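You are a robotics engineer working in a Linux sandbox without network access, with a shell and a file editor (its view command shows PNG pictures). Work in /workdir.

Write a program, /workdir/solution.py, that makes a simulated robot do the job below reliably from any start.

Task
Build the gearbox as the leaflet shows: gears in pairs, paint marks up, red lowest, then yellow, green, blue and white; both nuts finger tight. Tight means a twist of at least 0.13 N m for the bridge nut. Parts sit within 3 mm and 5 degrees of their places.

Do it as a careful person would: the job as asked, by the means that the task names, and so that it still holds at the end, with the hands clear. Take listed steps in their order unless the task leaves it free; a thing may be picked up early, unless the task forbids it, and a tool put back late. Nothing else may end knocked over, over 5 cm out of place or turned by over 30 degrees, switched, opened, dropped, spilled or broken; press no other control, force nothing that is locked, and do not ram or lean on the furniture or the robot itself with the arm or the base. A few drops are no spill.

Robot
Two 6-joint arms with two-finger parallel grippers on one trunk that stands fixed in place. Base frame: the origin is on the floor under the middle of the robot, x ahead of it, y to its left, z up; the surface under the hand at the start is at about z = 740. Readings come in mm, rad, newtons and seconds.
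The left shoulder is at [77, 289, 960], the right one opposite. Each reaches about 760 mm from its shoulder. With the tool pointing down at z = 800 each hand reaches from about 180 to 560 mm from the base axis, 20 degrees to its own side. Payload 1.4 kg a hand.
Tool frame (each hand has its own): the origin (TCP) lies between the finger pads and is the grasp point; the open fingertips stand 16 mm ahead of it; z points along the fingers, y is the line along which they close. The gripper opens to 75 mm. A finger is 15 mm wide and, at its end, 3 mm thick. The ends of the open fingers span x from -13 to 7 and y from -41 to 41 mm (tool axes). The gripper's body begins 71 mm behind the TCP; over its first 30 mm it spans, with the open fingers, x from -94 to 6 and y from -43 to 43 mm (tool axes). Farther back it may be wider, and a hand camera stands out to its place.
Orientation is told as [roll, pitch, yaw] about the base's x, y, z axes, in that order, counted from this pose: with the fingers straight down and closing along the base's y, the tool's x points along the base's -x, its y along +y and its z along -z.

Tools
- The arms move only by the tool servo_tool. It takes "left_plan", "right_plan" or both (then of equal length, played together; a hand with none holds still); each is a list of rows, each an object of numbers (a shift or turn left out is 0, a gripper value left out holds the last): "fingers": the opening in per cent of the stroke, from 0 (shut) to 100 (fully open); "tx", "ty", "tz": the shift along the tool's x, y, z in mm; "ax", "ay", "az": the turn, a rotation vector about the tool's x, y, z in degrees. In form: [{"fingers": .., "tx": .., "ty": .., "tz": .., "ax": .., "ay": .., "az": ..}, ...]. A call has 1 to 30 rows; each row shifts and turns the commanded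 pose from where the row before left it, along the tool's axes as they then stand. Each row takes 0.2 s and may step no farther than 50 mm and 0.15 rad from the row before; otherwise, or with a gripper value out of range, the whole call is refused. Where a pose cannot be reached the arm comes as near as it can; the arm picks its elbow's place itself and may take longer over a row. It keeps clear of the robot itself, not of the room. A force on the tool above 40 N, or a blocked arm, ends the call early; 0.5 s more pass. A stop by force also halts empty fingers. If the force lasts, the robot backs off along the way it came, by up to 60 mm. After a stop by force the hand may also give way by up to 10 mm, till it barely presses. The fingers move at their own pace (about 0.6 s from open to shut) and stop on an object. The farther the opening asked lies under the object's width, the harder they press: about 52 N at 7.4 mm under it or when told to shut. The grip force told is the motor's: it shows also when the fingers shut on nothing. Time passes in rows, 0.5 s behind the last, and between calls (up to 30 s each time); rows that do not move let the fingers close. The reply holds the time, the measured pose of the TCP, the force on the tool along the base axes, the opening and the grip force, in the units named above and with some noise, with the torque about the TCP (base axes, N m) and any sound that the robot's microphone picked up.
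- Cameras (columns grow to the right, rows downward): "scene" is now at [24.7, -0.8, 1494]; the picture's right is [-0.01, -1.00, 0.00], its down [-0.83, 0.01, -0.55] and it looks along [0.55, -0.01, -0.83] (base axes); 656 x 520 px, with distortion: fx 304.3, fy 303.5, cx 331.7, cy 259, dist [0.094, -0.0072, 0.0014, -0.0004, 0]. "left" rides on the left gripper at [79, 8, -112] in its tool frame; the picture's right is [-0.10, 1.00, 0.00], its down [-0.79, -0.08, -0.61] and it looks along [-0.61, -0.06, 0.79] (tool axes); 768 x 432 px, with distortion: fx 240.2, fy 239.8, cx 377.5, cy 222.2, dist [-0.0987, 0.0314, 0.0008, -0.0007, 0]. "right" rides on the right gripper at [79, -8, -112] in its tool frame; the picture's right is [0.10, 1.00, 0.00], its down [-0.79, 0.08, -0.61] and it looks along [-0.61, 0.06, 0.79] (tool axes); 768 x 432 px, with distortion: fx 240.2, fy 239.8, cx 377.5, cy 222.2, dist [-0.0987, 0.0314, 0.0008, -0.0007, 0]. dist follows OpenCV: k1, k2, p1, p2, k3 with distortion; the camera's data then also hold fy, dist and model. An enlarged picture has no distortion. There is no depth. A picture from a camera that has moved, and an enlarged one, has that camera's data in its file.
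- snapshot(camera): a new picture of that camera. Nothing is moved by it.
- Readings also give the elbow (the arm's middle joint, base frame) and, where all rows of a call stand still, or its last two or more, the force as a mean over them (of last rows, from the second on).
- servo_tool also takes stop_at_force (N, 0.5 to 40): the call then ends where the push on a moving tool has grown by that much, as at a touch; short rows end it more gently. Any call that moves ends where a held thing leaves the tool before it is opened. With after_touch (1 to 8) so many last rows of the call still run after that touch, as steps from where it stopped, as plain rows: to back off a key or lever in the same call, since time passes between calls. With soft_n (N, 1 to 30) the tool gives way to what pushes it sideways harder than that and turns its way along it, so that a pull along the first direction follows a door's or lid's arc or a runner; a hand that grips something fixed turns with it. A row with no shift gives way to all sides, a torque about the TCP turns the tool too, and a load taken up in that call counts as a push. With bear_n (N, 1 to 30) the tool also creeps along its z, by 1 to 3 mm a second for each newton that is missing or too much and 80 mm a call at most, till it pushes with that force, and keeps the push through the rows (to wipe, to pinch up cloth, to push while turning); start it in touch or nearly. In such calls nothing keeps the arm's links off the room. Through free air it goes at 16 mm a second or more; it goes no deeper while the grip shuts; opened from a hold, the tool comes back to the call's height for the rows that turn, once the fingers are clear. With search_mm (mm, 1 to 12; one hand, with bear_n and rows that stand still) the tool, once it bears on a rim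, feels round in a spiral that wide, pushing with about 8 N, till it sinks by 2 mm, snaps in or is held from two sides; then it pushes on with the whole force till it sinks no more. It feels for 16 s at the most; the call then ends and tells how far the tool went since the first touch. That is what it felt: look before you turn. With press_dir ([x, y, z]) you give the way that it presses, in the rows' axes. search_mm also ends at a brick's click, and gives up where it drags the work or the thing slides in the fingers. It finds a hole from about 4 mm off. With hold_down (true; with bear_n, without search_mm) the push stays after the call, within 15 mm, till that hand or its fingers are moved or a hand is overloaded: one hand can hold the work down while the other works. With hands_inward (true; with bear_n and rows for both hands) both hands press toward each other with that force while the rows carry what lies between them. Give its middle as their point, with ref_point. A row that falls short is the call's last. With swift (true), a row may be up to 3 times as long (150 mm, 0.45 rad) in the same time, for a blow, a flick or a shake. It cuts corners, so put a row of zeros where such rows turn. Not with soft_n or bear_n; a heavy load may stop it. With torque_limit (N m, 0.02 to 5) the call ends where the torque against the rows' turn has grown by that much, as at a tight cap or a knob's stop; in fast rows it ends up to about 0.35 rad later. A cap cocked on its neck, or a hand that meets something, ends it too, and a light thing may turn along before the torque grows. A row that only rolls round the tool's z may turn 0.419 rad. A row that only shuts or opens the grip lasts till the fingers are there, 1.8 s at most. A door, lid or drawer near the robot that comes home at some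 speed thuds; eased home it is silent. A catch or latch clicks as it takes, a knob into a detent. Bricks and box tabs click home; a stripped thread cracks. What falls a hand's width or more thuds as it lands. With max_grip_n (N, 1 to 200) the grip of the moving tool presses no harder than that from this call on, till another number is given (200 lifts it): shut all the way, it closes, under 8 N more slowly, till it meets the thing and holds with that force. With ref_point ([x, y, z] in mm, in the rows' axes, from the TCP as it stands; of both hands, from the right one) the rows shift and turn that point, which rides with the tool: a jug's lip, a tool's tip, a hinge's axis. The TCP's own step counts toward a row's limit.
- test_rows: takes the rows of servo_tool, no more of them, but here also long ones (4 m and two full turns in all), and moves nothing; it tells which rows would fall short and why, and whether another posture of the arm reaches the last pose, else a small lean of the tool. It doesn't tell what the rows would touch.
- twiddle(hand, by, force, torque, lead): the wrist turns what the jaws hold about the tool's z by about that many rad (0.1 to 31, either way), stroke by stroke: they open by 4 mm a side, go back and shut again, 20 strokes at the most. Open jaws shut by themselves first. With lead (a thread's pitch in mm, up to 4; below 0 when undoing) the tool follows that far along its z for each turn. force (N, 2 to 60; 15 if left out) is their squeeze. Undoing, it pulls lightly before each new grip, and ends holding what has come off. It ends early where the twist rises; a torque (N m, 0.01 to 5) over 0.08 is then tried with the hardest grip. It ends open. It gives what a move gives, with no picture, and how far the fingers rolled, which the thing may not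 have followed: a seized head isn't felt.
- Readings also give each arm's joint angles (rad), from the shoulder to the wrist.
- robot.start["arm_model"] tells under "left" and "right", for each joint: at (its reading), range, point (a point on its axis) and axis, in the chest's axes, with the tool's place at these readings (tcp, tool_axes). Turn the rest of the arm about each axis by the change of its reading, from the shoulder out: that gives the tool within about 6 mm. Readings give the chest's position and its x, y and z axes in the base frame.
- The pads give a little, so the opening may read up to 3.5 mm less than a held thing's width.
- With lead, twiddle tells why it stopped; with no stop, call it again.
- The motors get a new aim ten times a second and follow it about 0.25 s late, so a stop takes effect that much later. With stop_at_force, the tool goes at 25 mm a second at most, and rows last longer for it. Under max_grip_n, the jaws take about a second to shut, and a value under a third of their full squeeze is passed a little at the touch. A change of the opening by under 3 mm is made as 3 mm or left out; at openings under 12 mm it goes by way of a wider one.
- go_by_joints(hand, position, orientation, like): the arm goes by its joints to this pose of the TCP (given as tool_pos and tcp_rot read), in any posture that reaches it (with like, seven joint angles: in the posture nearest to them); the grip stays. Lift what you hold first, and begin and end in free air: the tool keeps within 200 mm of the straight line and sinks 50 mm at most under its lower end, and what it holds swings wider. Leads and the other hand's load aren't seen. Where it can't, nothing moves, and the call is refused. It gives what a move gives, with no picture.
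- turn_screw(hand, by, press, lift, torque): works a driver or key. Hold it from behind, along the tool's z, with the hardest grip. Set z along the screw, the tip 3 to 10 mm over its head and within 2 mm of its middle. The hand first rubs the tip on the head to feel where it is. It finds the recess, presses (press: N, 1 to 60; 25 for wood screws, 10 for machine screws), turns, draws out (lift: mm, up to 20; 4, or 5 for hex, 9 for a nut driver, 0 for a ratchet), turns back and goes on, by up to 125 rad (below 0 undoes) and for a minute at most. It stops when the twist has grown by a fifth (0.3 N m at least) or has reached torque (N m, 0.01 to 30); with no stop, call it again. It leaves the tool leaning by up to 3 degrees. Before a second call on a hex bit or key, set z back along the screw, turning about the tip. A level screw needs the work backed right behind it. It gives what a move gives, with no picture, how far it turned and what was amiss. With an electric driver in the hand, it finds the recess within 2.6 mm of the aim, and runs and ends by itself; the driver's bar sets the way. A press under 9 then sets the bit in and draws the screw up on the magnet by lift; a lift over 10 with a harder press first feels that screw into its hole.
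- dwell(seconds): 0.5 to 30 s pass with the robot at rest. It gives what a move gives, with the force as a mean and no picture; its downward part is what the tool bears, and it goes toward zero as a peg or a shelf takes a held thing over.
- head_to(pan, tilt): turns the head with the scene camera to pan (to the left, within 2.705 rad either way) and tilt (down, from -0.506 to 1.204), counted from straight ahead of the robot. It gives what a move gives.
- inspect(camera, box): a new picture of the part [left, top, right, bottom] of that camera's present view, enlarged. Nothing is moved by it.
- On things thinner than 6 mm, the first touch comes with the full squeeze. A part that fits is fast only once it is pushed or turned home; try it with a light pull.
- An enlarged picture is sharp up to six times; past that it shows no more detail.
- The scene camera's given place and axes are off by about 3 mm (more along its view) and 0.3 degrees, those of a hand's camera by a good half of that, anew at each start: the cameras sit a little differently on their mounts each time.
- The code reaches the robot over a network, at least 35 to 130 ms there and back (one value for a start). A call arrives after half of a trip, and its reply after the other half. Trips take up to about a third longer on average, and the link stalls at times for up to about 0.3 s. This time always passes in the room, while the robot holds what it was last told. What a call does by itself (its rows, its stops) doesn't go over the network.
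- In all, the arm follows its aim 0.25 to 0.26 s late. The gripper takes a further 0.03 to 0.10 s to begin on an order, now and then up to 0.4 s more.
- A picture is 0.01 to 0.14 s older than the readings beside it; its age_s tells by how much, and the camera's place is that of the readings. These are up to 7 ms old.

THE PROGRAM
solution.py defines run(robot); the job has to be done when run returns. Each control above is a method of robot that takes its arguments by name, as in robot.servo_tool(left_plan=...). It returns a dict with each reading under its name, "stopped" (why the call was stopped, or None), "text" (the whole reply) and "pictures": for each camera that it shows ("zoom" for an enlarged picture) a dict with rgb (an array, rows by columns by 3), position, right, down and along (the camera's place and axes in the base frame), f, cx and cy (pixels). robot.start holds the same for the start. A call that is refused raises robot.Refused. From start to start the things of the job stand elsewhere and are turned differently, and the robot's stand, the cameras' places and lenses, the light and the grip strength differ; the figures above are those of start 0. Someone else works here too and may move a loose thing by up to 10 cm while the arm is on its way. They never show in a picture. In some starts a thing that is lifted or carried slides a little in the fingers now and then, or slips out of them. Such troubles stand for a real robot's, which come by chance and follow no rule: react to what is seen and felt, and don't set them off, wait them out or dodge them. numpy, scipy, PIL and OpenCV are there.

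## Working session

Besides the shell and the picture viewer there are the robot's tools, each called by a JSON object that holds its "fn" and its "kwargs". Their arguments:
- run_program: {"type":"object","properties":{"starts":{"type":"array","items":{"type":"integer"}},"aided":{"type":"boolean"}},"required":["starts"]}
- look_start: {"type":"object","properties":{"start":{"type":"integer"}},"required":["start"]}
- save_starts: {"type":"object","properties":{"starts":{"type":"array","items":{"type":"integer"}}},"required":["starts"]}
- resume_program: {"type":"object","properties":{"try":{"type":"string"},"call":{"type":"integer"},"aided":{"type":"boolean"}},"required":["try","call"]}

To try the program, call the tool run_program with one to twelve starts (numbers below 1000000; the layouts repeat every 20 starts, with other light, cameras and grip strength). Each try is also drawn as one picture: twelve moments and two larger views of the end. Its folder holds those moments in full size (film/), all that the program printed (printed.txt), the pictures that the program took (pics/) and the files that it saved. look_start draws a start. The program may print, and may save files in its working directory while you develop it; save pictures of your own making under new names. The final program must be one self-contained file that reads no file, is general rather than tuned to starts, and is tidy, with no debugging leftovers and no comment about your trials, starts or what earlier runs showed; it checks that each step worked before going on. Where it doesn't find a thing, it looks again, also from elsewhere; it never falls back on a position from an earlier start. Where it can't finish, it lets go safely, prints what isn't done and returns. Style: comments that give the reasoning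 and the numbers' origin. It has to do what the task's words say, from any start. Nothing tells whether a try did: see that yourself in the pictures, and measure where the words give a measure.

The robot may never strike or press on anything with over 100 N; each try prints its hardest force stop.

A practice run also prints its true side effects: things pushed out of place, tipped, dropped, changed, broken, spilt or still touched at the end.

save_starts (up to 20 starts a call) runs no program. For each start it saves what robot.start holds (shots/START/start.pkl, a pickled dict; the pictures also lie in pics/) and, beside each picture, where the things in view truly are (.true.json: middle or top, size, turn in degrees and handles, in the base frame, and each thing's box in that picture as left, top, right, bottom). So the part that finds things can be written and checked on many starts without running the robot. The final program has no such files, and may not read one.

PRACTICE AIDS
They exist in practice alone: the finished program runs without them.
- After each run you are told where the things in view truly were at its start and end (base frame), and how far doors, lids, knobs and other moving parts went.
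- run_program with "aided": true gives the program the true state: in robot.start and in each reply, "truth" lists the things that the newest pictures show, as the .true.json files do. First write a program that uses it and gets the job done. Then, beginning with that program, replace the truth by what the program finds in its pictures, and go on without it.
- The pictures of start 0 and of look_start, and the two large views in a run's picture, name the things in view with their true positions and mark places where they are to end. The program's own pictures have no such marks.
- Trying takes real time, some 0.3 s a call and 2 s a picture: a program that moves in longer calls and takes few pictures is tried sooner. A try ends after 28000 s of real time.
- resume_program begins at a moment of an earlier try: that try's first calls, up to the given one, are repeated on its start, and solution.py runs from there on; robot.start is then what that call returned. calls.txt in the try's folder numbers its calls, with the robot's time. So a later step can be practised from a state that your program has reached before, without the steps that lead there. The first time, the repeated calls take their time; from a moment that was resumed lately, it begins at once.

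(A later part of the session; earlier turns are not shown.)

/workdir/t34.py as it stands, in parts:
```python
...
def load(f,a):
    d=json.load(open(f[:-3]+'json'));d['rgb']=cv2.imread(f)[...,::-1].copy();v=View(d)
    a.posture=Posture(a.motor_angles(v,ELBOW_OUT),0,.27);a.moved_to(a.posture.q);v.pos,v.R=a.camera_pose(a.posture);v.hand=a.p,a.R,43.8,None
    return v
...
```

```bash
cd /workdir; cat src/65_handling* src/70_steps*
```

```text
# ------------------------------------------------------------------------------------------------
# Taking hold of a part and bringing it somewhere.
# ------------------------------------------------------------------------------------------------
FINGER_CORNER = vec(7, 0, 16)       # the fingertips' lowest point when the tool leans forward
LEANS = (0.15, 0.25, 0.35, 0.45, 0.55, 0.65, 0.8)
HOVER = 35.0                        # from this high over its grip the camera sees a part well
ROOMY = 12.0                        # clearance beyond which nothing is gained


class Held:
    """A part in the fingers, and its pose in the tool's axes."""

    def __init__(self, part, pose):
        self.part, self.pose = part, pose

    def tool_for(self, point, axis, R):
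        """The tool pose, as near as may be to the axes R, that puts the part at a point and axis."""
        R = swing(R @ self.pose.axis, axis) @ R
        return point - R @ self.pose.p, R


def grip_pose(part, R, point=None):
    """Where the tool goes to take an upright part: the fingertips' corner as deep as the part
    allows, and 4 mm before its axis, so that the pads meet it over their whole height."""
    point = part.pose.p if point is None else point
    return point - (part.depth - 0.3) * UP - R @ FINGER_CORNER + 4 * unit(R[:, 0] * [1, 1, 0]), R


def best_yaw(arm, yaws, poses_at, gap, cylinders, sight=None):
    """The first of these yaws at which the poses leave ample room, else the roomiest.  From the
    first pose, no post may stand between the camera and the point in `sight`."""
    best = (-np.inf, None)
    for yaw in yaws:
        poses = poses_at(yaw)
        room = min(clearance(arm, poses, gap, cylinders), ROOMY)
        if sight is not None:
            eye = poses[0][0] + poses[0][1] @ arm.mount[0]
            tall = cylinders[(cylinders[:, 3] > SHOULDER) & (np.linalg.norm(cylinders[:, :2] - sight[:2], axis=1) > 20)]
            room -= 8 * (distance(spheres_along(eye, sight, 15), tall) < 0)
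        best = max(best, (room, yaw), key=lambda b: b[0])
        if room == ROOMY:
            break
    return best


def yaws_round(yaw):
    return yaw + np.array(sorted(np.arange(-5, 6) * 0.25, key=abs))


def column(pose, heights):
    return [(pose[0] + height * UP, pose[1]) for height in heights]


def plan(bench, part, target, heights):
    """An arm, and the tool's axes for taking a round part and for holding it at these heights over
    a target.  Both have the same lean, the least that reaches, so that the part stays upright."""
    options, others = [], bench.cylinders(part)
    for lean, arm in product(LEANS, bench.arms):
        ends = []
        for point, above, gap in ((target, heights, part.width + 10), (part.pose.p, (HOVER, 15, 0), part.width + 16)):
            ends.append(best_yaw(arm, yaws_round(arm.bearing_of(point)), lambda yaw: column(
                grip_pose(part, tool_axes(yaw, lean), point), above), gap, others, at_height(point, BEARING_TOP)))
            if ends[-1][0] < 0:
                break
        else:
            room = min(end[0] for end in ends)
            options.append((room - 10 * lean, arm, *(tool_axes(end[1], lean) for end in ends[::-1])))
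            if room > 6:
                break
    if not options:
        raise Trouble(f"no hand has room and reach for the {part.name}")
    best = max(options, key=lambda option: option[0])  # DEV
    note('plan', best[1].name, '%.1f' % best[0], 'lean %.2f' % np.arccos(-best[2][2, 2]), 'yaws', np.array([np.arctan2(-R[0, 1], R[1, 1]) for R in best[2:]]))  # DEV
    return max(options, key=lambda option: option[0])[1:]


def observe_held(arm, part, pose, swings):
    """Where a held part is.  The ends of a long one are looked at one by one, the nearer first."""
    ends = [(part.shape, np.zeros(3), np.eye(3))]
    if part.shape is BRIDGE_SHAPE:
        ends = [(BRIDGE_END, vec(0, y, 0), turn(np.pi * (y > 0) * UP)) for y in STUD_AT.values()]
        ends.sort(key=lambda end: pose.point(end[1]) @ arm.R[:, 2])
    elif part.height == SHAFT_LENGTH:
        ends.append((shaft_foot_shape(part.bore, 60), -SHAFT_LENGTH * UP, np.eye(3)))
    supports = []
    for shape, origin, R in ends:
        pose = observe(arm, shape, pose.at(origin, R), np.outer(swings, arm.R[:, 1]))[0].at(-origin @ R, R.T)
        supports.append(pose.support)
        pose, swings = pose.loosened(0.15, 0.01), (0,)
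    pose.support = min(supports[0], 2 * supports[-1])        # the far end is harder to see
    return pose


def check_hold(arm):
    """Measures how the part lies in the fingers: it may have slid, or swung about the closing line."""
    held, arm.held = arm.held, None          # it does not hide itself
    part, tries = held.part, []
    for slide, swings in ((1.0, (0,)), (4.0, (0, -0.15, 0.15, -0.3, 0.3))):
        prior = Pose(held.pose.point(part.middle), held.pose.R, (slide, 1.0, slide), 0.012, 0.02)
        prior.cov[4, 4] += (0.03 * slide) ** 2
        tries.append(observe_held(arm, part, prior.at(-part.middle).moved(arm.p, arm.R), swings))
        if tries[-1].support > 0.5:
            break
    arm.held, pose = held, max(tries, key=lambda pose: pose.support).seen_from(arm.p, arm.R)
    if pose.support < 0.25:
        raise Trouble(f"the {part.name} does not lie in the fingers as it should")
    note('held', held.part.name, pose.p - held.pose.p, np.degrees(turn_of(pose.R @ held.pose.R.T)), 'gap', arm.gap)  # DEV
    held.pose = pose


def as_gripped(part, pose):
    """The pose (tool axes) that the pads bring a part into: its flanks flat on them, and midway."""
    period = np.pi if part.shape.period > np.pi else part.shape.period
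    closing = pose.R[1]                      # the closing line in the part's axes
    angle = np.arctan2(closing[1], closing[0])
    if period:                               # a bar's flanks face its x, a nut's corners do
        angle -= wrap(angle - (period < np.pi) * period / 2, period)
    pose = pose.at(part.middle).moved(np.zeros(3), np.eye(3))
    pose.R = swing(pose.R @ heading(angle), vec(0, 1, 0)) @ pose.R
    pose.p[1] = 0
    return pose.at(-part.middle)


def pick(bench, arm, part, grip, lift, opening=None):
    """Looks at a part from close by, takes it and lifts it; `grip` gives the tool's pose for it."""
    bench.travel(arm, *column(grip(part.pose), [HOVER])[0], opening=opening or part.width + 16)
    pose, view = observe(arm, part.shape, part.pose.loosened((4, 4, 1), 0.01, 0.03))
    if likeness(part, view, pose) < 0.25:
        raise Trouble(f"the {part.name} is not where it was")
    part.pose = pose
    p, R = grip(pose)
    arm.go(p + 10 * UP, R, step=8, learn=0.6)
    arm.go(p, step=4)
    if arm.p[2] > p[2] + 1:
        arm.go(p - 0.5 * UP, learn=0.6)
    st(arm, 'at')  # DEV
    arm.set_fingers(0)
    if not part.width - 4 < arm.gap < part.width + 1.5:
        raise Trouble(f"the fingers did not get hold of the {part.name}")
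    arm.held, arm.posture.load = Held(part, as_gripped(part, pose.seen_from(arm.p, arm.R))), part.mass
    arm.go(p + lift * UP, step=8, learn=0.3)
    check_hold(arm)


def vantage(bench, arm, point, R, sights):
    """The tool pose, as near as may be to that which holds the part at this point, from which the
    camera sees all of the points in `sights` past the part."""
    lens, (shift, axes) = copy(arm.lens), arm.true_mount()
    ahead, aside = unit(-R[:, 0] * [1, 1, 0]), R[:, 1]
    steps = np.array(list(product(range(-60, 61, 10), range(-70, 71, 10), range(0, 51, 10))), float)
    for step in steps[np.argsort(np.linalg.norm(steps, axis=1), kind="stable")]:
        p, R = arm.held.tool_for(point + step @ [ahead, aside, UP], UP, R)
        lens.pos, lens.R, lens.hand = p + R @ shift, R @ axes, (p, R, arm.gap, arm.held)
        if (lens.inside(lens.project(sights), 15).all() and not behind_hand(lens, sights).any()
                and clearance(arm, [(p, R)], arm.gap, *bench.around(arm)) > 8):
            note('vantage', step)  # DEV
            return p, R
    raise Trouble(f"the camera cannot see past the {arm.held.part.name}")


def misses(arm):
    """How far the held part's leads are from where the last move was to bring them."""
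    leads = arm.held.pose.point(arm.held.part.leads)
    return arm.p + leads @ arm.R.T - arm.goal[0] - leads @ arm.goal[1].T


def line_up(arm, point, R, high, low):
    """Brings the held part upright over a point.  Each move lands about half a millimetre off at
    random, so it tries till one lands well, a little lower each time, which keeps the joints'
    friction as it will be on the way down."""
    for height in np.linspace(high, low, 7):
        arm.go(*arm.held.tool_for(point + height * UP, UP, R), step=8, learn=0.6)
        off = np.linalg.norm(misses(arm)[:, :2], axis=1).max()
        if off < 0.7:
            break
    note('line_up %.1f at %.0f' % (off, height))  # DEV


def lower(arm, point, R, step):
    """Takes the held part down to a point; returns by how much it stayed above it."""
    arm.go(*arm.held.tool_for(point, UP, R), step=step)
    st(arm, 'lower')  # DEV
    return misses(arm)[:, 2].max()


def release(arm):
    part, arm.held, arm.posture.load = arm.held.part, None, 0.0
    arm.set_fingers(part.width + 10)
    arm.go(*arm.goal)


# ------------------------------------------------------------------------------------------------
# The leaflet's steps.
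# ------------------------------------------------------------------------------------------------
def sight(arm, part, prior):
    """Measures a part again where it should be."""
    pose, view = observe(arm, part.shape, prior)
    if pose.support < 0.25:
        raise Trouble(f"the {part.name} is not to be seen where it should be")
    part.pose = pose
    return pose


def halo(point, radius):
    return point + radius * heading(np.arange(8) * np.pi / 4)


def nudges(R):
    """Offsets for repeated tries: a camera errs most along its line of sight."""
    return np.outer((0, 0, 2, -2, 3.5), unit(R[:, 0] * [1, 1, 0]))


def set_shaft(bench, shaft):
    """Stands a shaft in its bearing."""
    bearing = next(bearing for bearing in bench.kit.bearings if bearing.bore == shaft.bore)
    over = lambda height: bearing.pose.p + (SHAFT_LENGTH + height) * UP
    arm, R_pick, R = plan(bench, shaft, over(0), (35, 0, -26))
    pick(bench, arm, shaft, lambda pose: grip_pose(shaft, R_pick, pose.p), lift=45)
    for nudge in nudges(R):
        bench.travel(arm, *arm.held.tool_for(over(38), UP, R))
        sight(arm, bearing, bearing.pose.loosened((4, 4, 0.3), 0.005))
        check_hold(arm)
        line_up(arm, over(0) + nudge, R, 12, 5)
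        if lower(arm, over(-13) + nudge, R, 3) < 8:
            break
        arm.go(*arm.held.tool_for(over(38), UP, R), step=8)
        check_hold(arm)
    else:
        raise Trouble(f"the {shaft.name} does not enter its bearing")
    lower(arm, over(-25), R, 4)
    release(arm)
    shaft.pose = Pose(over(SHAFT_TOP - SHAFT_LENGTH - BEARING_TOP))
    arm.go(arm.goal[0] + 50 * UP, step=10)
    sight(arm, shaft, shaft.pose.loosened((2, 2, 1), 0.02))
    bench.park(arm)


def thread_ring(bench, ring):
    """Puts a collar, gear or sleeve onto its shaft."""
    kit = bench.kit
    shaft, bearing = (next(p for p in parts if p.bore == ring.bore) for parts in (kit.shafts, kit.bearings))
    stack = sum(r.height for r in kit.rings[:kit.rings.index(ring) + 1] if r.bore == ring.bore)
    seat = BEARING_TOP + stack - SHAFT_TOP
    # Heights of the ring's top over the shaft's: where it clears the studs, and where it is let go,
    # since the gripper's body would come down on the shafts and posts.
    high, low = ring.height + 22, max(seat + 1, -50)
    arm, R_pick, R = plan(bench, ring, shaft.pose.p, (high, 0, low))
    pick(bench, arm, ring, lambda pose: grip_pose(ring, R_pick, pose.p), lift=25)
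    for nudge in nudges(R):
        bench.travel(arm, *vantage(bench, arm, shaft.pose.p + high * UP, R, halo(shaft.pose.p, shaft.bore + 4)))
        top = sight(arm, shaft, Pose(at_height(shaft.pose.p, SHAFT_TOP), shaft.pose.R, (3, 3, 1), 0.02))
        check_hold(arm)
        arm.go(*arm.held.tool_for(top.p + (high - 4) * UP, UP, R), step=15, learn=0.6)
        line_up(arm, top.p + nudge, R, ring.height + 11, ring.height + 4)
        if lower(arm, top.p + nudge + max(low, ring.height - 18) * UP, R, 3) < 11:
            break
        arm.go(*arm.held.tool_for(top.p + high * UP, UP, R), step=8)
    else:
        raise Trouble(f"the {ring.name} does not go onto its shaft")
    lower(arm, top.p + low * UP, R, 8)
    release(arm)
    ring.pose = Pose(top.p + seat * UP)
    arm.go(arm.goal[0] + (ring.height + 12 - low) * UP, step=15)
    on_shaft = Shape(ring.shape.rims, [*ring.shape.tubes, (-1, ring.bore + 1, 0, -seat)], silhouettes=False)
    ring.pose = observe(arm, on_shaft, ring.pose.loosened(1.5, 0.01))[0]
    note('seated', ring.pose.p - top.p - seat * UP)  # DEV
    bench.park(arm)


def bar_grip(pose, way, lean, skew=0.0):
    """Where the tool goes to take the bridge across its middle, facing its small bush (way 1) or
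    its large one (-1).  The jaws turn it into line with a hand that comes askew."""
    x, y, _ = way * pose.R[:, 1]
    R = tool_axes(np.arctan2(y, x) + skew, lean)
    return pose.point(BRIDGE_MIDDLE - 10.7 * UP) - R @ FINGER_CORNER, R


def skew_opening(skew):
    """The pads touch the bridge over 18 mm; 5 mm are left free on each side."""
    return (BRIDGE_SIZE[0] + 18 * abs(np.sin(skew))) / np.cos(skew) + 10


def plan_bridge(bench, seat):
    """An arm and a grip that reach both the bridge and its seat, with as little skew as will do."""
    bridge, options = bench.kit.bridge, []
    others = bench.cylinders(bridge)
    for arm, lean in product(bench.arms, (0.55, 0.65, 0.75)):
        # The hand comes from its own side; the wrist cannot turn it round.
        way = 1 if arm.side * seat.R[1, 1] < 0 else -1
        if clearance(arm, column(bar_grip(seat, way, lean), (50, 0)), 54, others) < 0:
            continue
        for skew in np.arange(-0.45, 0.46, 0.075):
            turned = bridge.pose.at(BRIDGE_MIDDLE)
            turned.R = turn(skew * UP) @ turned.R
            room = min(ROOMY, distance(placed(points_of(bridge), turned.point(-BRIDGE_MIDDLE), turned.R), others),
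                       clearance(arm, column(bar_grip(bridge.pose, way, lean, skew), (HOVER, 15, 0)),
                                 skew_opening(skew), others))
            options.append((room - 20 * abs(skew) - 3 * lean, room, arm, way, lean, skew))
    if not options or max(option[1] for option in options) < 0:
        raise Trouble("no hand has room and reach for the bridge")
    note('plan', max(options, key=lambda option: option[0]))  # DEV
    return max((option for option in options if option[1] >= 0), key=lambda option: option[0])[2:]


def sight_seat(arm, seat):
    """Measures the bridge's seat by the two studs: its place by the nearer, its line by both."""
    tops = {}
    for y in STUD_AT.values():
        prior = Pose(at_height(seat.point((0, y, 0)), STUD_TOP), shift=(3, 3, 1), tilt=0.005)
        tops[y] = observe(arm, STUD_SHAPE, prior)[0]
        if tops[y].support < 0.25:
            raise Trouble("a stud is not to be seen where it should be")
    x, y, _ = tops[STUD_AT[THIN]].p - tops[STUD_AT[THICK]].p
    R, near = turn(np.arctan2(-x, y) * UP), min(tops, key=lambda y: np.trace(tops[y].cov[:3, :3]))
    note('studs apart', np.hypot(x, y))  # DEV
    return Pose(tops[near].p + R @ vec(0, -near, SHOULDER + 12 - STUD_TOP), R)


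def set_bridge(bench):
    """Lays the bridge over the studs and shafts."""
    bridge, seat = bench.kit.bridge, bench.base()
    seat.p = at_height(seat.p, SHOULDER + 12)
    arm, way, lean, skew = plan_bridge(bench, seat)
    pick(bench, arm, bridge, lambda pose: bar_grip(pose, way, lean, skew), 35, skew_opening(skew))
    axes = lambda: seat.R @ arm.held.pose.R.T
    rise = STUD_TOP - SHOULDER
    for attempt in range(4):
        studs = np.vstack([halo(seat.point((0, y, rise - 12)), 10) for y in STUD_AT.values()])
        bench.travel(arm, *vantage(bench, arm, seat.p + (rise + 18) * UP, axes(), studs))
        seat = sight_seat(arm, seat)
        for shaft in bench.kit.shafts:  # DEV
            note('lean', (observe(arm, shaft.shape, Pose(at_height(shaft.pose.p, SHAFT_TOP), shaft.pose.R, (3, 3, 1), 0.02))[0].p - seat.point((0, SHAFT_AT[shaft.bore], 0))))  # DEV
        check_hold(arm)
        arm.go(*arm.held.tool_for(seat.p + (rise + 16) * UP, UP, axes()), step=15, learn=0.6)
        line_up(arm, seat.p, axes(), rise + 11, rise + 4)
        for height in (rise - 9, -3):
            lower(arm, seat.p + height * UP, axes(), 3)
            check_hold(arm)
            short = (arm.held.pose.moved(arm.p, arm.R).point(bridge.leads) - seat.point(bridge.leads))[:, 2]
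            note('height', short)  # DEV
            if short.max() > max(height, 0) + 5:
                break
        else:
            break
        arm.go(*arm.held.tool_for(seat.p + (rise + 18) * UP, UP, axes()), step=5)
    else:
        raise Trouble("the bridge does not go onto its seat")
    release(arm)
    bridge.pose = seat
    arm.go(arm.goal[0] + 35 * UP, step=10)
    bench.park(arm)
```

```bash
cd /workdir; cat e12.py e14.py e15.py e16.py fake.py t33.py
```

```text
def run(robot):
    b=Bench(robot);b.prepare();checkpoint(b,'prepared')
    for step,parts in ((set_shaft,b.kit.shafts),(thread_ring,b.kit.rings)):
        for part in parts:
            for k in range(3):
                note('==',part.name,time.process_time())
                try: step(b,part);break
                except Trouble as t:
                    note('TROUBLE',t);print(part.name,str(t)[:70])
                    for a in b.arms:
                        if a.held: note('at',a.p,'from',part.pose.p,'gap',a.gap);print(a.p-part.pose.p,a.gap)
                        if a.held and a.gap>part.width-4: return
                        if norm(a.p-a.parking[0])>30:
                            a.held=None;a.posture.load=0;a.set_fingers(part.width+16);a.go(a.goal[0]-40*a.R[:,2]);b.park(a)
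                    try: b.survey([part])
                    except Trouble as t: print(t);return
    checkpoint(b,'stacked')
def fresh(b):
    k=Kit()
    for p,o in zip(k.parts,b.kit.parts): p.pose=o.pose
    b.kit=k;return b
def flat_grip(nut,pose,yaw,lean):
    own=np.arctan2(pose.R[1,0],pose.R[0,0])
    return grip_pose(nut,tool_axes(yaw+wrap(own-yaw,np.pi/3),lean),pose.p)
def run(robot):
    b=fresh(restore('/workdir/runs/024_start6/bridged.pkl',robot));nut=b.kit.nuts[0];a=b.arms[0]
    nut.depth=9
    lean,yaw0=.3,np.radians(30)
    pick(b,a,nut,lambda pose:flat_grip(nut,pose,0,lean),25)
    top=at_height(b.kit.bridge.pose.point((0,125,0)),STUD_TOP);R=tool_axes(yaw0,lean)
    b.travel(a,*vantage(b,a,top+25*UP,R,halo(top,8)))
    stud=Shape(STUD_SHAPE.rims[:2],[(-1,5,-15,-1.5)])
    top=observe(a,stud,Pose(top,shift=(3,3,1),tilt=.005))[0].p
    check_hold(a)
    a.go(*a.held.tool_for(top+25*UP,UP,R),step=15,learn=.6)
    line_up(a,top+13*UP,R,9,3)
    note('short',lower(a,top+7*UP,R,2));check_hold(a);note('nut',a.held.pose.moved(a.p,a.R).p-top)
    b.top=top;checkpoint(b,'nut_on')
    z=7
    for k in range(4):
        n=15
        poses=[a.held.tool_for(top+(z-.5*t)*UP,UP,tool_axes(yaw0-t*2*np.pi/3,lean)) for t in eased(n+3)]
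        a.follow(poses);st(a,'turned');note(a.torque,[l for l in a.reply['text'].split('\n') if 'sound' in l or 'hear' in l])
        check_hold(a);pose=a.held.pose.moved(a.p,a.R);note('nut',pose.p-top,np.degrees(turn_of(pose.R)))
        held,a.held=a.held,None
        a.set_fingers(27);st(a,'open')
        z=pose.p[2]-top[2]
        a.follow([grip_pose(nut,tool_axes(yaw0-(1-t)*2*np.pi/3,lean),top+z*UP) for t in eased(n+3)],learn=.5);st(a,'back')
        pose=observe(a,NUT_SHAPE,Pose(pose.p,pose.R,1.5,.03,.05))[0];note('nut',pose.p-top,np.degrees(turn_of(pose.R)))
        a.set_fingers(0);st(a,'shut')
        held.pose=as_gripped(nut,pose.seen_from(a.p,a.R));a.held=held;z=pose.p[2]-top[2]-2
    checkpoint(b,'nut4')
def run(robot):
    b=restore('/workdir/runs/025_start6/nut4.pkl',robot);nut=b.kit.nuts[0];a=b.arms[0]
    lean,yaw0=.3,np.radians(30);top=b.top+vec(-.5,-1.2,0);z=3.8;a.held=None
    brief=lambda r:[l for l in r['text'].split('\n') if not l.startswith(('right','chest','head','left_elbow','left_joint','left_tool','left_tcp','clock'))]
    for k in range(16):
        poses=[grip_pose(nut,tool_axes(yaw0-t*2*np.pi/3,lean),top+(z-1-.5*t)*UP) for t in eased(28)]
        rows=a.rows_for(a.aims_for(poses))
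        r=robot.servo_tool(left_plan=rows,torque_limit=.15);a.read(r)
        note(k,'torque',a.torque,'yaw %.1f'%np.degrees(np.arctan2(-a.R[0,1],a.R[1,1])),'gap',a.gap,r['stopped'])
        if r['stopped']: break
        a.set_fingers(27)
        a.follow([grip_pose(nut,tool_axes(yaw0-(1-t)*2*np.pi/3,lean),top+(z-.5)*UP) for t in eased(18)],learn=.5)
        pose=observe(a,NUT_SHAPE,Pose(top+(z-.5)*UP,turn(yaw0*UP),1.5,.03,.05))[0];note('nut',pose.p-top,np.degrees(turn_of(pose.R)))
        z=pose.p[2]-top[2]
        a.set_fingers(0)
    note(brief(r))
    a.aim,a.bias,a.goal=a.posture.q,np.zeros(6),(a.p,a.R)
    checkpoint(b,'stopped');a.read(robot.dwell(seconds=.5))
    note('torque',a.torque,'yaw %.1f'%np.degrees(np.arctan2(-a.R[0,1],a.R[1,1])),'gap',a.gap)
    for k in range(14):
        R=turn(-.015*UP);a.go(top+R@(a.goal[0]-top),R@a.goal[1]) if k==0 else a.play(a.rows_for([a.aim+np.linalg.solve(a.chain.jacobian(a.aim),np.r_[np.cross(-.015*UP,a.p-top),-.015*UP])]))
        pose=observe(a,NUT_SHAPE,Pose(top+(z-.3)*UP,turn(np.arctan2(-a.R[0,1],a.R[1,1])*UP),1.5,.03,.05))[0]
        note('torque',a.torque,'yaw %.1f'%np.degrees(np.arctan2(-a.R[0,1],a.R[1,1])),'gap',a.gap,'wind',(a.aim-a.posture.q)/SOFTNESS,[l for l in brief(a.reply) if not l.startswith('left')])
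def run(robot):
    b=restore('/workdir/runs/026_start6/stopped.pkl',robot);nut=b.kit.nuts[0];a=b.arms[0]
    top=b.top+vec(-.5,-1.2,0);z=-2.7
    brief=lambda r:[l for l in r['text'].split('\n') if not l.startswith(('right','chest','head','left','clock'))]
    a.read(robot.start);y0=np.arctan2(-a.R[0,1],a.R[1,1])
    for k in range(1,30):
        a.follow([grip_pose(nut,tool_axes(y0-.06*(k-1+t),.3),top+z*UP) for t in (.5,1)])
        T=[a.torque]
        for i in range(3): T.append(np.array(robot.dwell(seconds=.5)['left_torque']))
        note('cmd %.1f'%np.degrees(y0-.06*k),'torque',np.array(T)[:,2],'yaw %.1f'%np.degrees(np.arctan2(-a.R[0,1],a.R[1,1])),'gap',a.gap,'wind',(a.aim-a.posture.q)[5]/SOFTNESS[5],brief(a.reply))
        if k%4==0: observe(a,NUT_SHAPE,Pose(top+(z-.3)*UP,turn(np.arctan2(-a.R[0,1],a.R[1,1])*UP),1.5,.03,.05))
# a robot that goes exactly where it is told and sees everything where it is expected: for trying plans offline
def make_fake(b):
    global observe, likeness
    for a in b.arms:
        def follow(poses,opening=None,learn=0,a=a):
            rows=a.rows_for(a.aims_for(poses));a.moved_to(a.expected);a.p,a.R=poses[-1]
            if opening: a.gap=opening
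            ROWS.append(len(rows))
        def fingers(o,a=a): a.gap=o if o else WIDTH[0]-1
        a.follow=follow;a.set_fingers=fingers
    def observe(arm,shape,prior,turns=None):
        p=copy(prior);p.support=.7;return p,None
    def likeness(part,view,pose): WIDTH[0]=part.width;return 1
ROWS=[];WIDTH=[0]
def note(*a):
    if a[0].split()[0] in('plan','vantage','TROUBLE'): print('  ',*a)
def st(*a): pass
exec(open('off.py').read());exec(open('fake.py').read());exec(open('e13.py').read())
b=fresh(restore('runs/020_start6/prepared.pkl'));make_fake(b)
for step,parts in ((set_shaft,b.kit.shafts),(thread_ring,b.kit.rings),(lambda b,p:set_bridge(b),[b.kit.bridge])):
    for p in parts:
        t=time.time();n=sum(ROWS);step(b,p);print(p.name,'%.1f s'%(time.time()-t),sum(ROWS)-n)
```

View /workdir/start0/pics/000_scene.png

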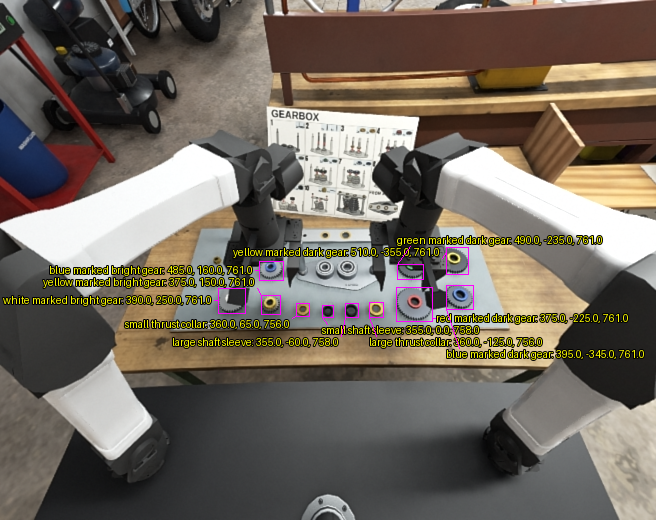

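```bash
cd /workdir; ls runs | tr '\n' ' '; ls pics | tr '\n' ' '; cat off.py showlog.py; python3 - <<'E'
import json
d=json.load(open('shots/1/pics/000_scene.true.json')) if __import__('os').path.exists('shots/1/pics/000_scene.true.json') else None
import glob
print(glob.glob('shots/1/*'),glob.glob('shots/1/pics/*'))
if d:
    for t in (d if isinstance(d,list) else d.get('things',d)): print({k:v for k,v in t.items() if k!='box'})
E
```

```text
002_start1 003_start18 004_start18 005_start18 006_start18 007_start18 008_start18 009_start18 010_start18 011_start18 012_start1 012_start10 012_start14 012_start5 013_start1 014_start1 015_start1 016_start1 017_start1 018_start2 019_start2 019_start3 019_start4 019_start6 020_start4 020_start6 021_start6 022_start6 023_start6 024_start6 025_start6 026_start6 027_start6 all_scene.png leaf.png m.png parts.png exec(open('/workdir/lib.py').read()+open('/workdir/dev.py').read())
import glob,json,sys
from plot import *
def bgr(v): return (v.rgb if hasattr(v,'rgb') else np.clip(v,0,255).astype(np.uint8))[...,::-1].copy()
def last(name): return sorted(glob.glob('/workdir/runs/*/'+name))[-1]
TRUE={t['name']:t for t in json.load(open('/workdir/shots/0/pics/000_scene.true.json'))['things']}
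def draw(im,v,P,col=(255,0,255),closed=False,s=1):
    uv=(v.project(P)+0.5)*s-0.5
    cv2.polylines(im,[np.int32(np.round(uv.reshape(-1,2)*16))],closed,col,1,cv2.LINE_AA,4)
def circ(c,r,n=60): return np.array(c,float)+r*heading(np.linspace(0,2*np.pi,n))
import sys,glob,cv2
from plot import grid
F=sorted(glob.glob(sys.argv[1]+'/obs/*.jpg'));print(len(F))
sel=[]
for a in sys.argv[2:]:
    if '-' in a: x,y=map(int,a.split('-'));sel+=range(x,y+1)
    else: sel.append(int(a))
grid([cv2.imread(F[i-1]) for i in sel if i<=len(F)],4)
['shots/1/start.pkl', 'shots/1/pics'] ['shots/1/pics/000_scene.png', 'shots/1/pics/000_left.json', 'shots/1/pics/000_left.png', 'shots/1/pics/000_scene.json', 'shots/1/pics/000_scene.true.json', 'shots/1/pics/000_right.true.json', 'shots/1/pics/000_right.png', 'shots/1/pics/000_left.true.json', 'shots/1/pics/000_right.json']
{'name': 'thin gear shaft', 'centre': [590.0, 225.0, 829.0], 'size': [17.0, 17.0, 155.0], 'yaw': -90.0, 'tilt': 0, 'foot_top_z': [752.0, 907.0]}
{'name': 'small thrust collar', 'centre': [360.0, 65.0, 756.0], 'size': [33.0, 33.0, 8.0], 'yaw': -90.0, 'tilt': 0, 'foot_top_z': [752.0, 760.0]}
{'name': 'red marked bright gear', 'centre': [495.0, 240.0, 761.0], 'size': [34.0, 34.0, 19.0], 'yaw': -90.0, 'tilt': 0, 'foot_top_z': [752.0, 771.0]}
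{'name': 'yellow marked bright gear', 'centre': [375.0, 150.0, 761.0], 'size': [42.0, 42.0, 19.0], 'yaw': -90.0, 'tilt': 0, 'foot_top_z': [752.0, 771.0]}
{'name': 'green marked bright gear', 'centre': [585.0, 150.0, 761.0], 'size': [50.0, 50.0, 19.0], 'yaw': -90.0, 'tilt': 0, 'foot_top_z': [752.0, 771.0]}
{'name': 'blue marked bright gear', 'centre': [485.0, 160.0, 761.0], 'size': [58.0, 58.0, 19.0], 'yaw': -90.0, 'tilt': 0, 'foot_top_z': [752.0, 771.0]}
{'name': 'white marked bright gear', 'centre': [390.0, 250.0, 761.0], 'size': [66.0, 66.0, 19.0], 'yaw': -90.0, 'tilt': 0, 'foot_top_z': [752.0, 771.0]}
{'name': 'small shaft sleeve', 'centre': [355.0, 0.0, 758.0], 'size': [28.0, 28.0, 12.0], 'yaw': -90.0, 'tilt': 0, 'foot_top_z': [752.0, 764.0]}
{'name': 'thick gear shaft', 'centre': [590.0, -295.0, 829.0], 'size': [22.0, 22.0, 155.0], 'yaw': -90.0, 'tilt': 0, 'foot_top_z': [752.0, 907.0]}
{'name': 'large thrust collar', 'centre': [360.0, -125.0, 756.0], 'size': [38.0, 38.0, 8.0], 'yaw': -90.0, 'tilt': 0, 'foot_top_z': [752.0, 760.0]}
{'name': 'red marked dark gear', 'centre': [375.0, -225.0, 761.0], 'size': [86.0, 86.0, 19.0], 'yaw': -90.0, 'tilt': 0, 'foot_top_z': [752.0, 771.0]}
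{'name': 'yellow marked dark gear', 'centre': [510.0, -355.0, 761.0], 'size': [78.0, 78.0, 19.0], 'yaw': -90.0, 'tilt': 0, 'foot_top_z': [752.0, 771.0]}
{'name': 'green marked dark gear', 'centre': [490.0, -235.0, 761.0], 'size': [70.0, 70.0, 19.0], 'yaw': -90.0, 'tilt': 0, 'foot_top_z': [752.0, 771.0]}
{'name': 'blue marked dark gear', 'centre': [395.0, -345.0, 761.0], 'size': [62.0, 62.0, 19.0], 'yaw': -90.0, 'tilt': 0, 'foot_top_z': [752.0, 771.0]}
{'name': 'white marked dark gear', 'centre': [587.0, -210.0, 761.0], 'size': [54.0, 54.0, 19.0], 'yaw': -90.0, 'tilt': 0, 'foot_top_z': [752.0, 771.0]}
{'name': 'large shaft sleeve', 'centre': [355.0, -60.0, 758.0], 'size': [33.0, 33.0, 12.0], 'yaw': -90.0, 'tilt': 0, 'foot_top_z': [752.0, 764.0]}
```

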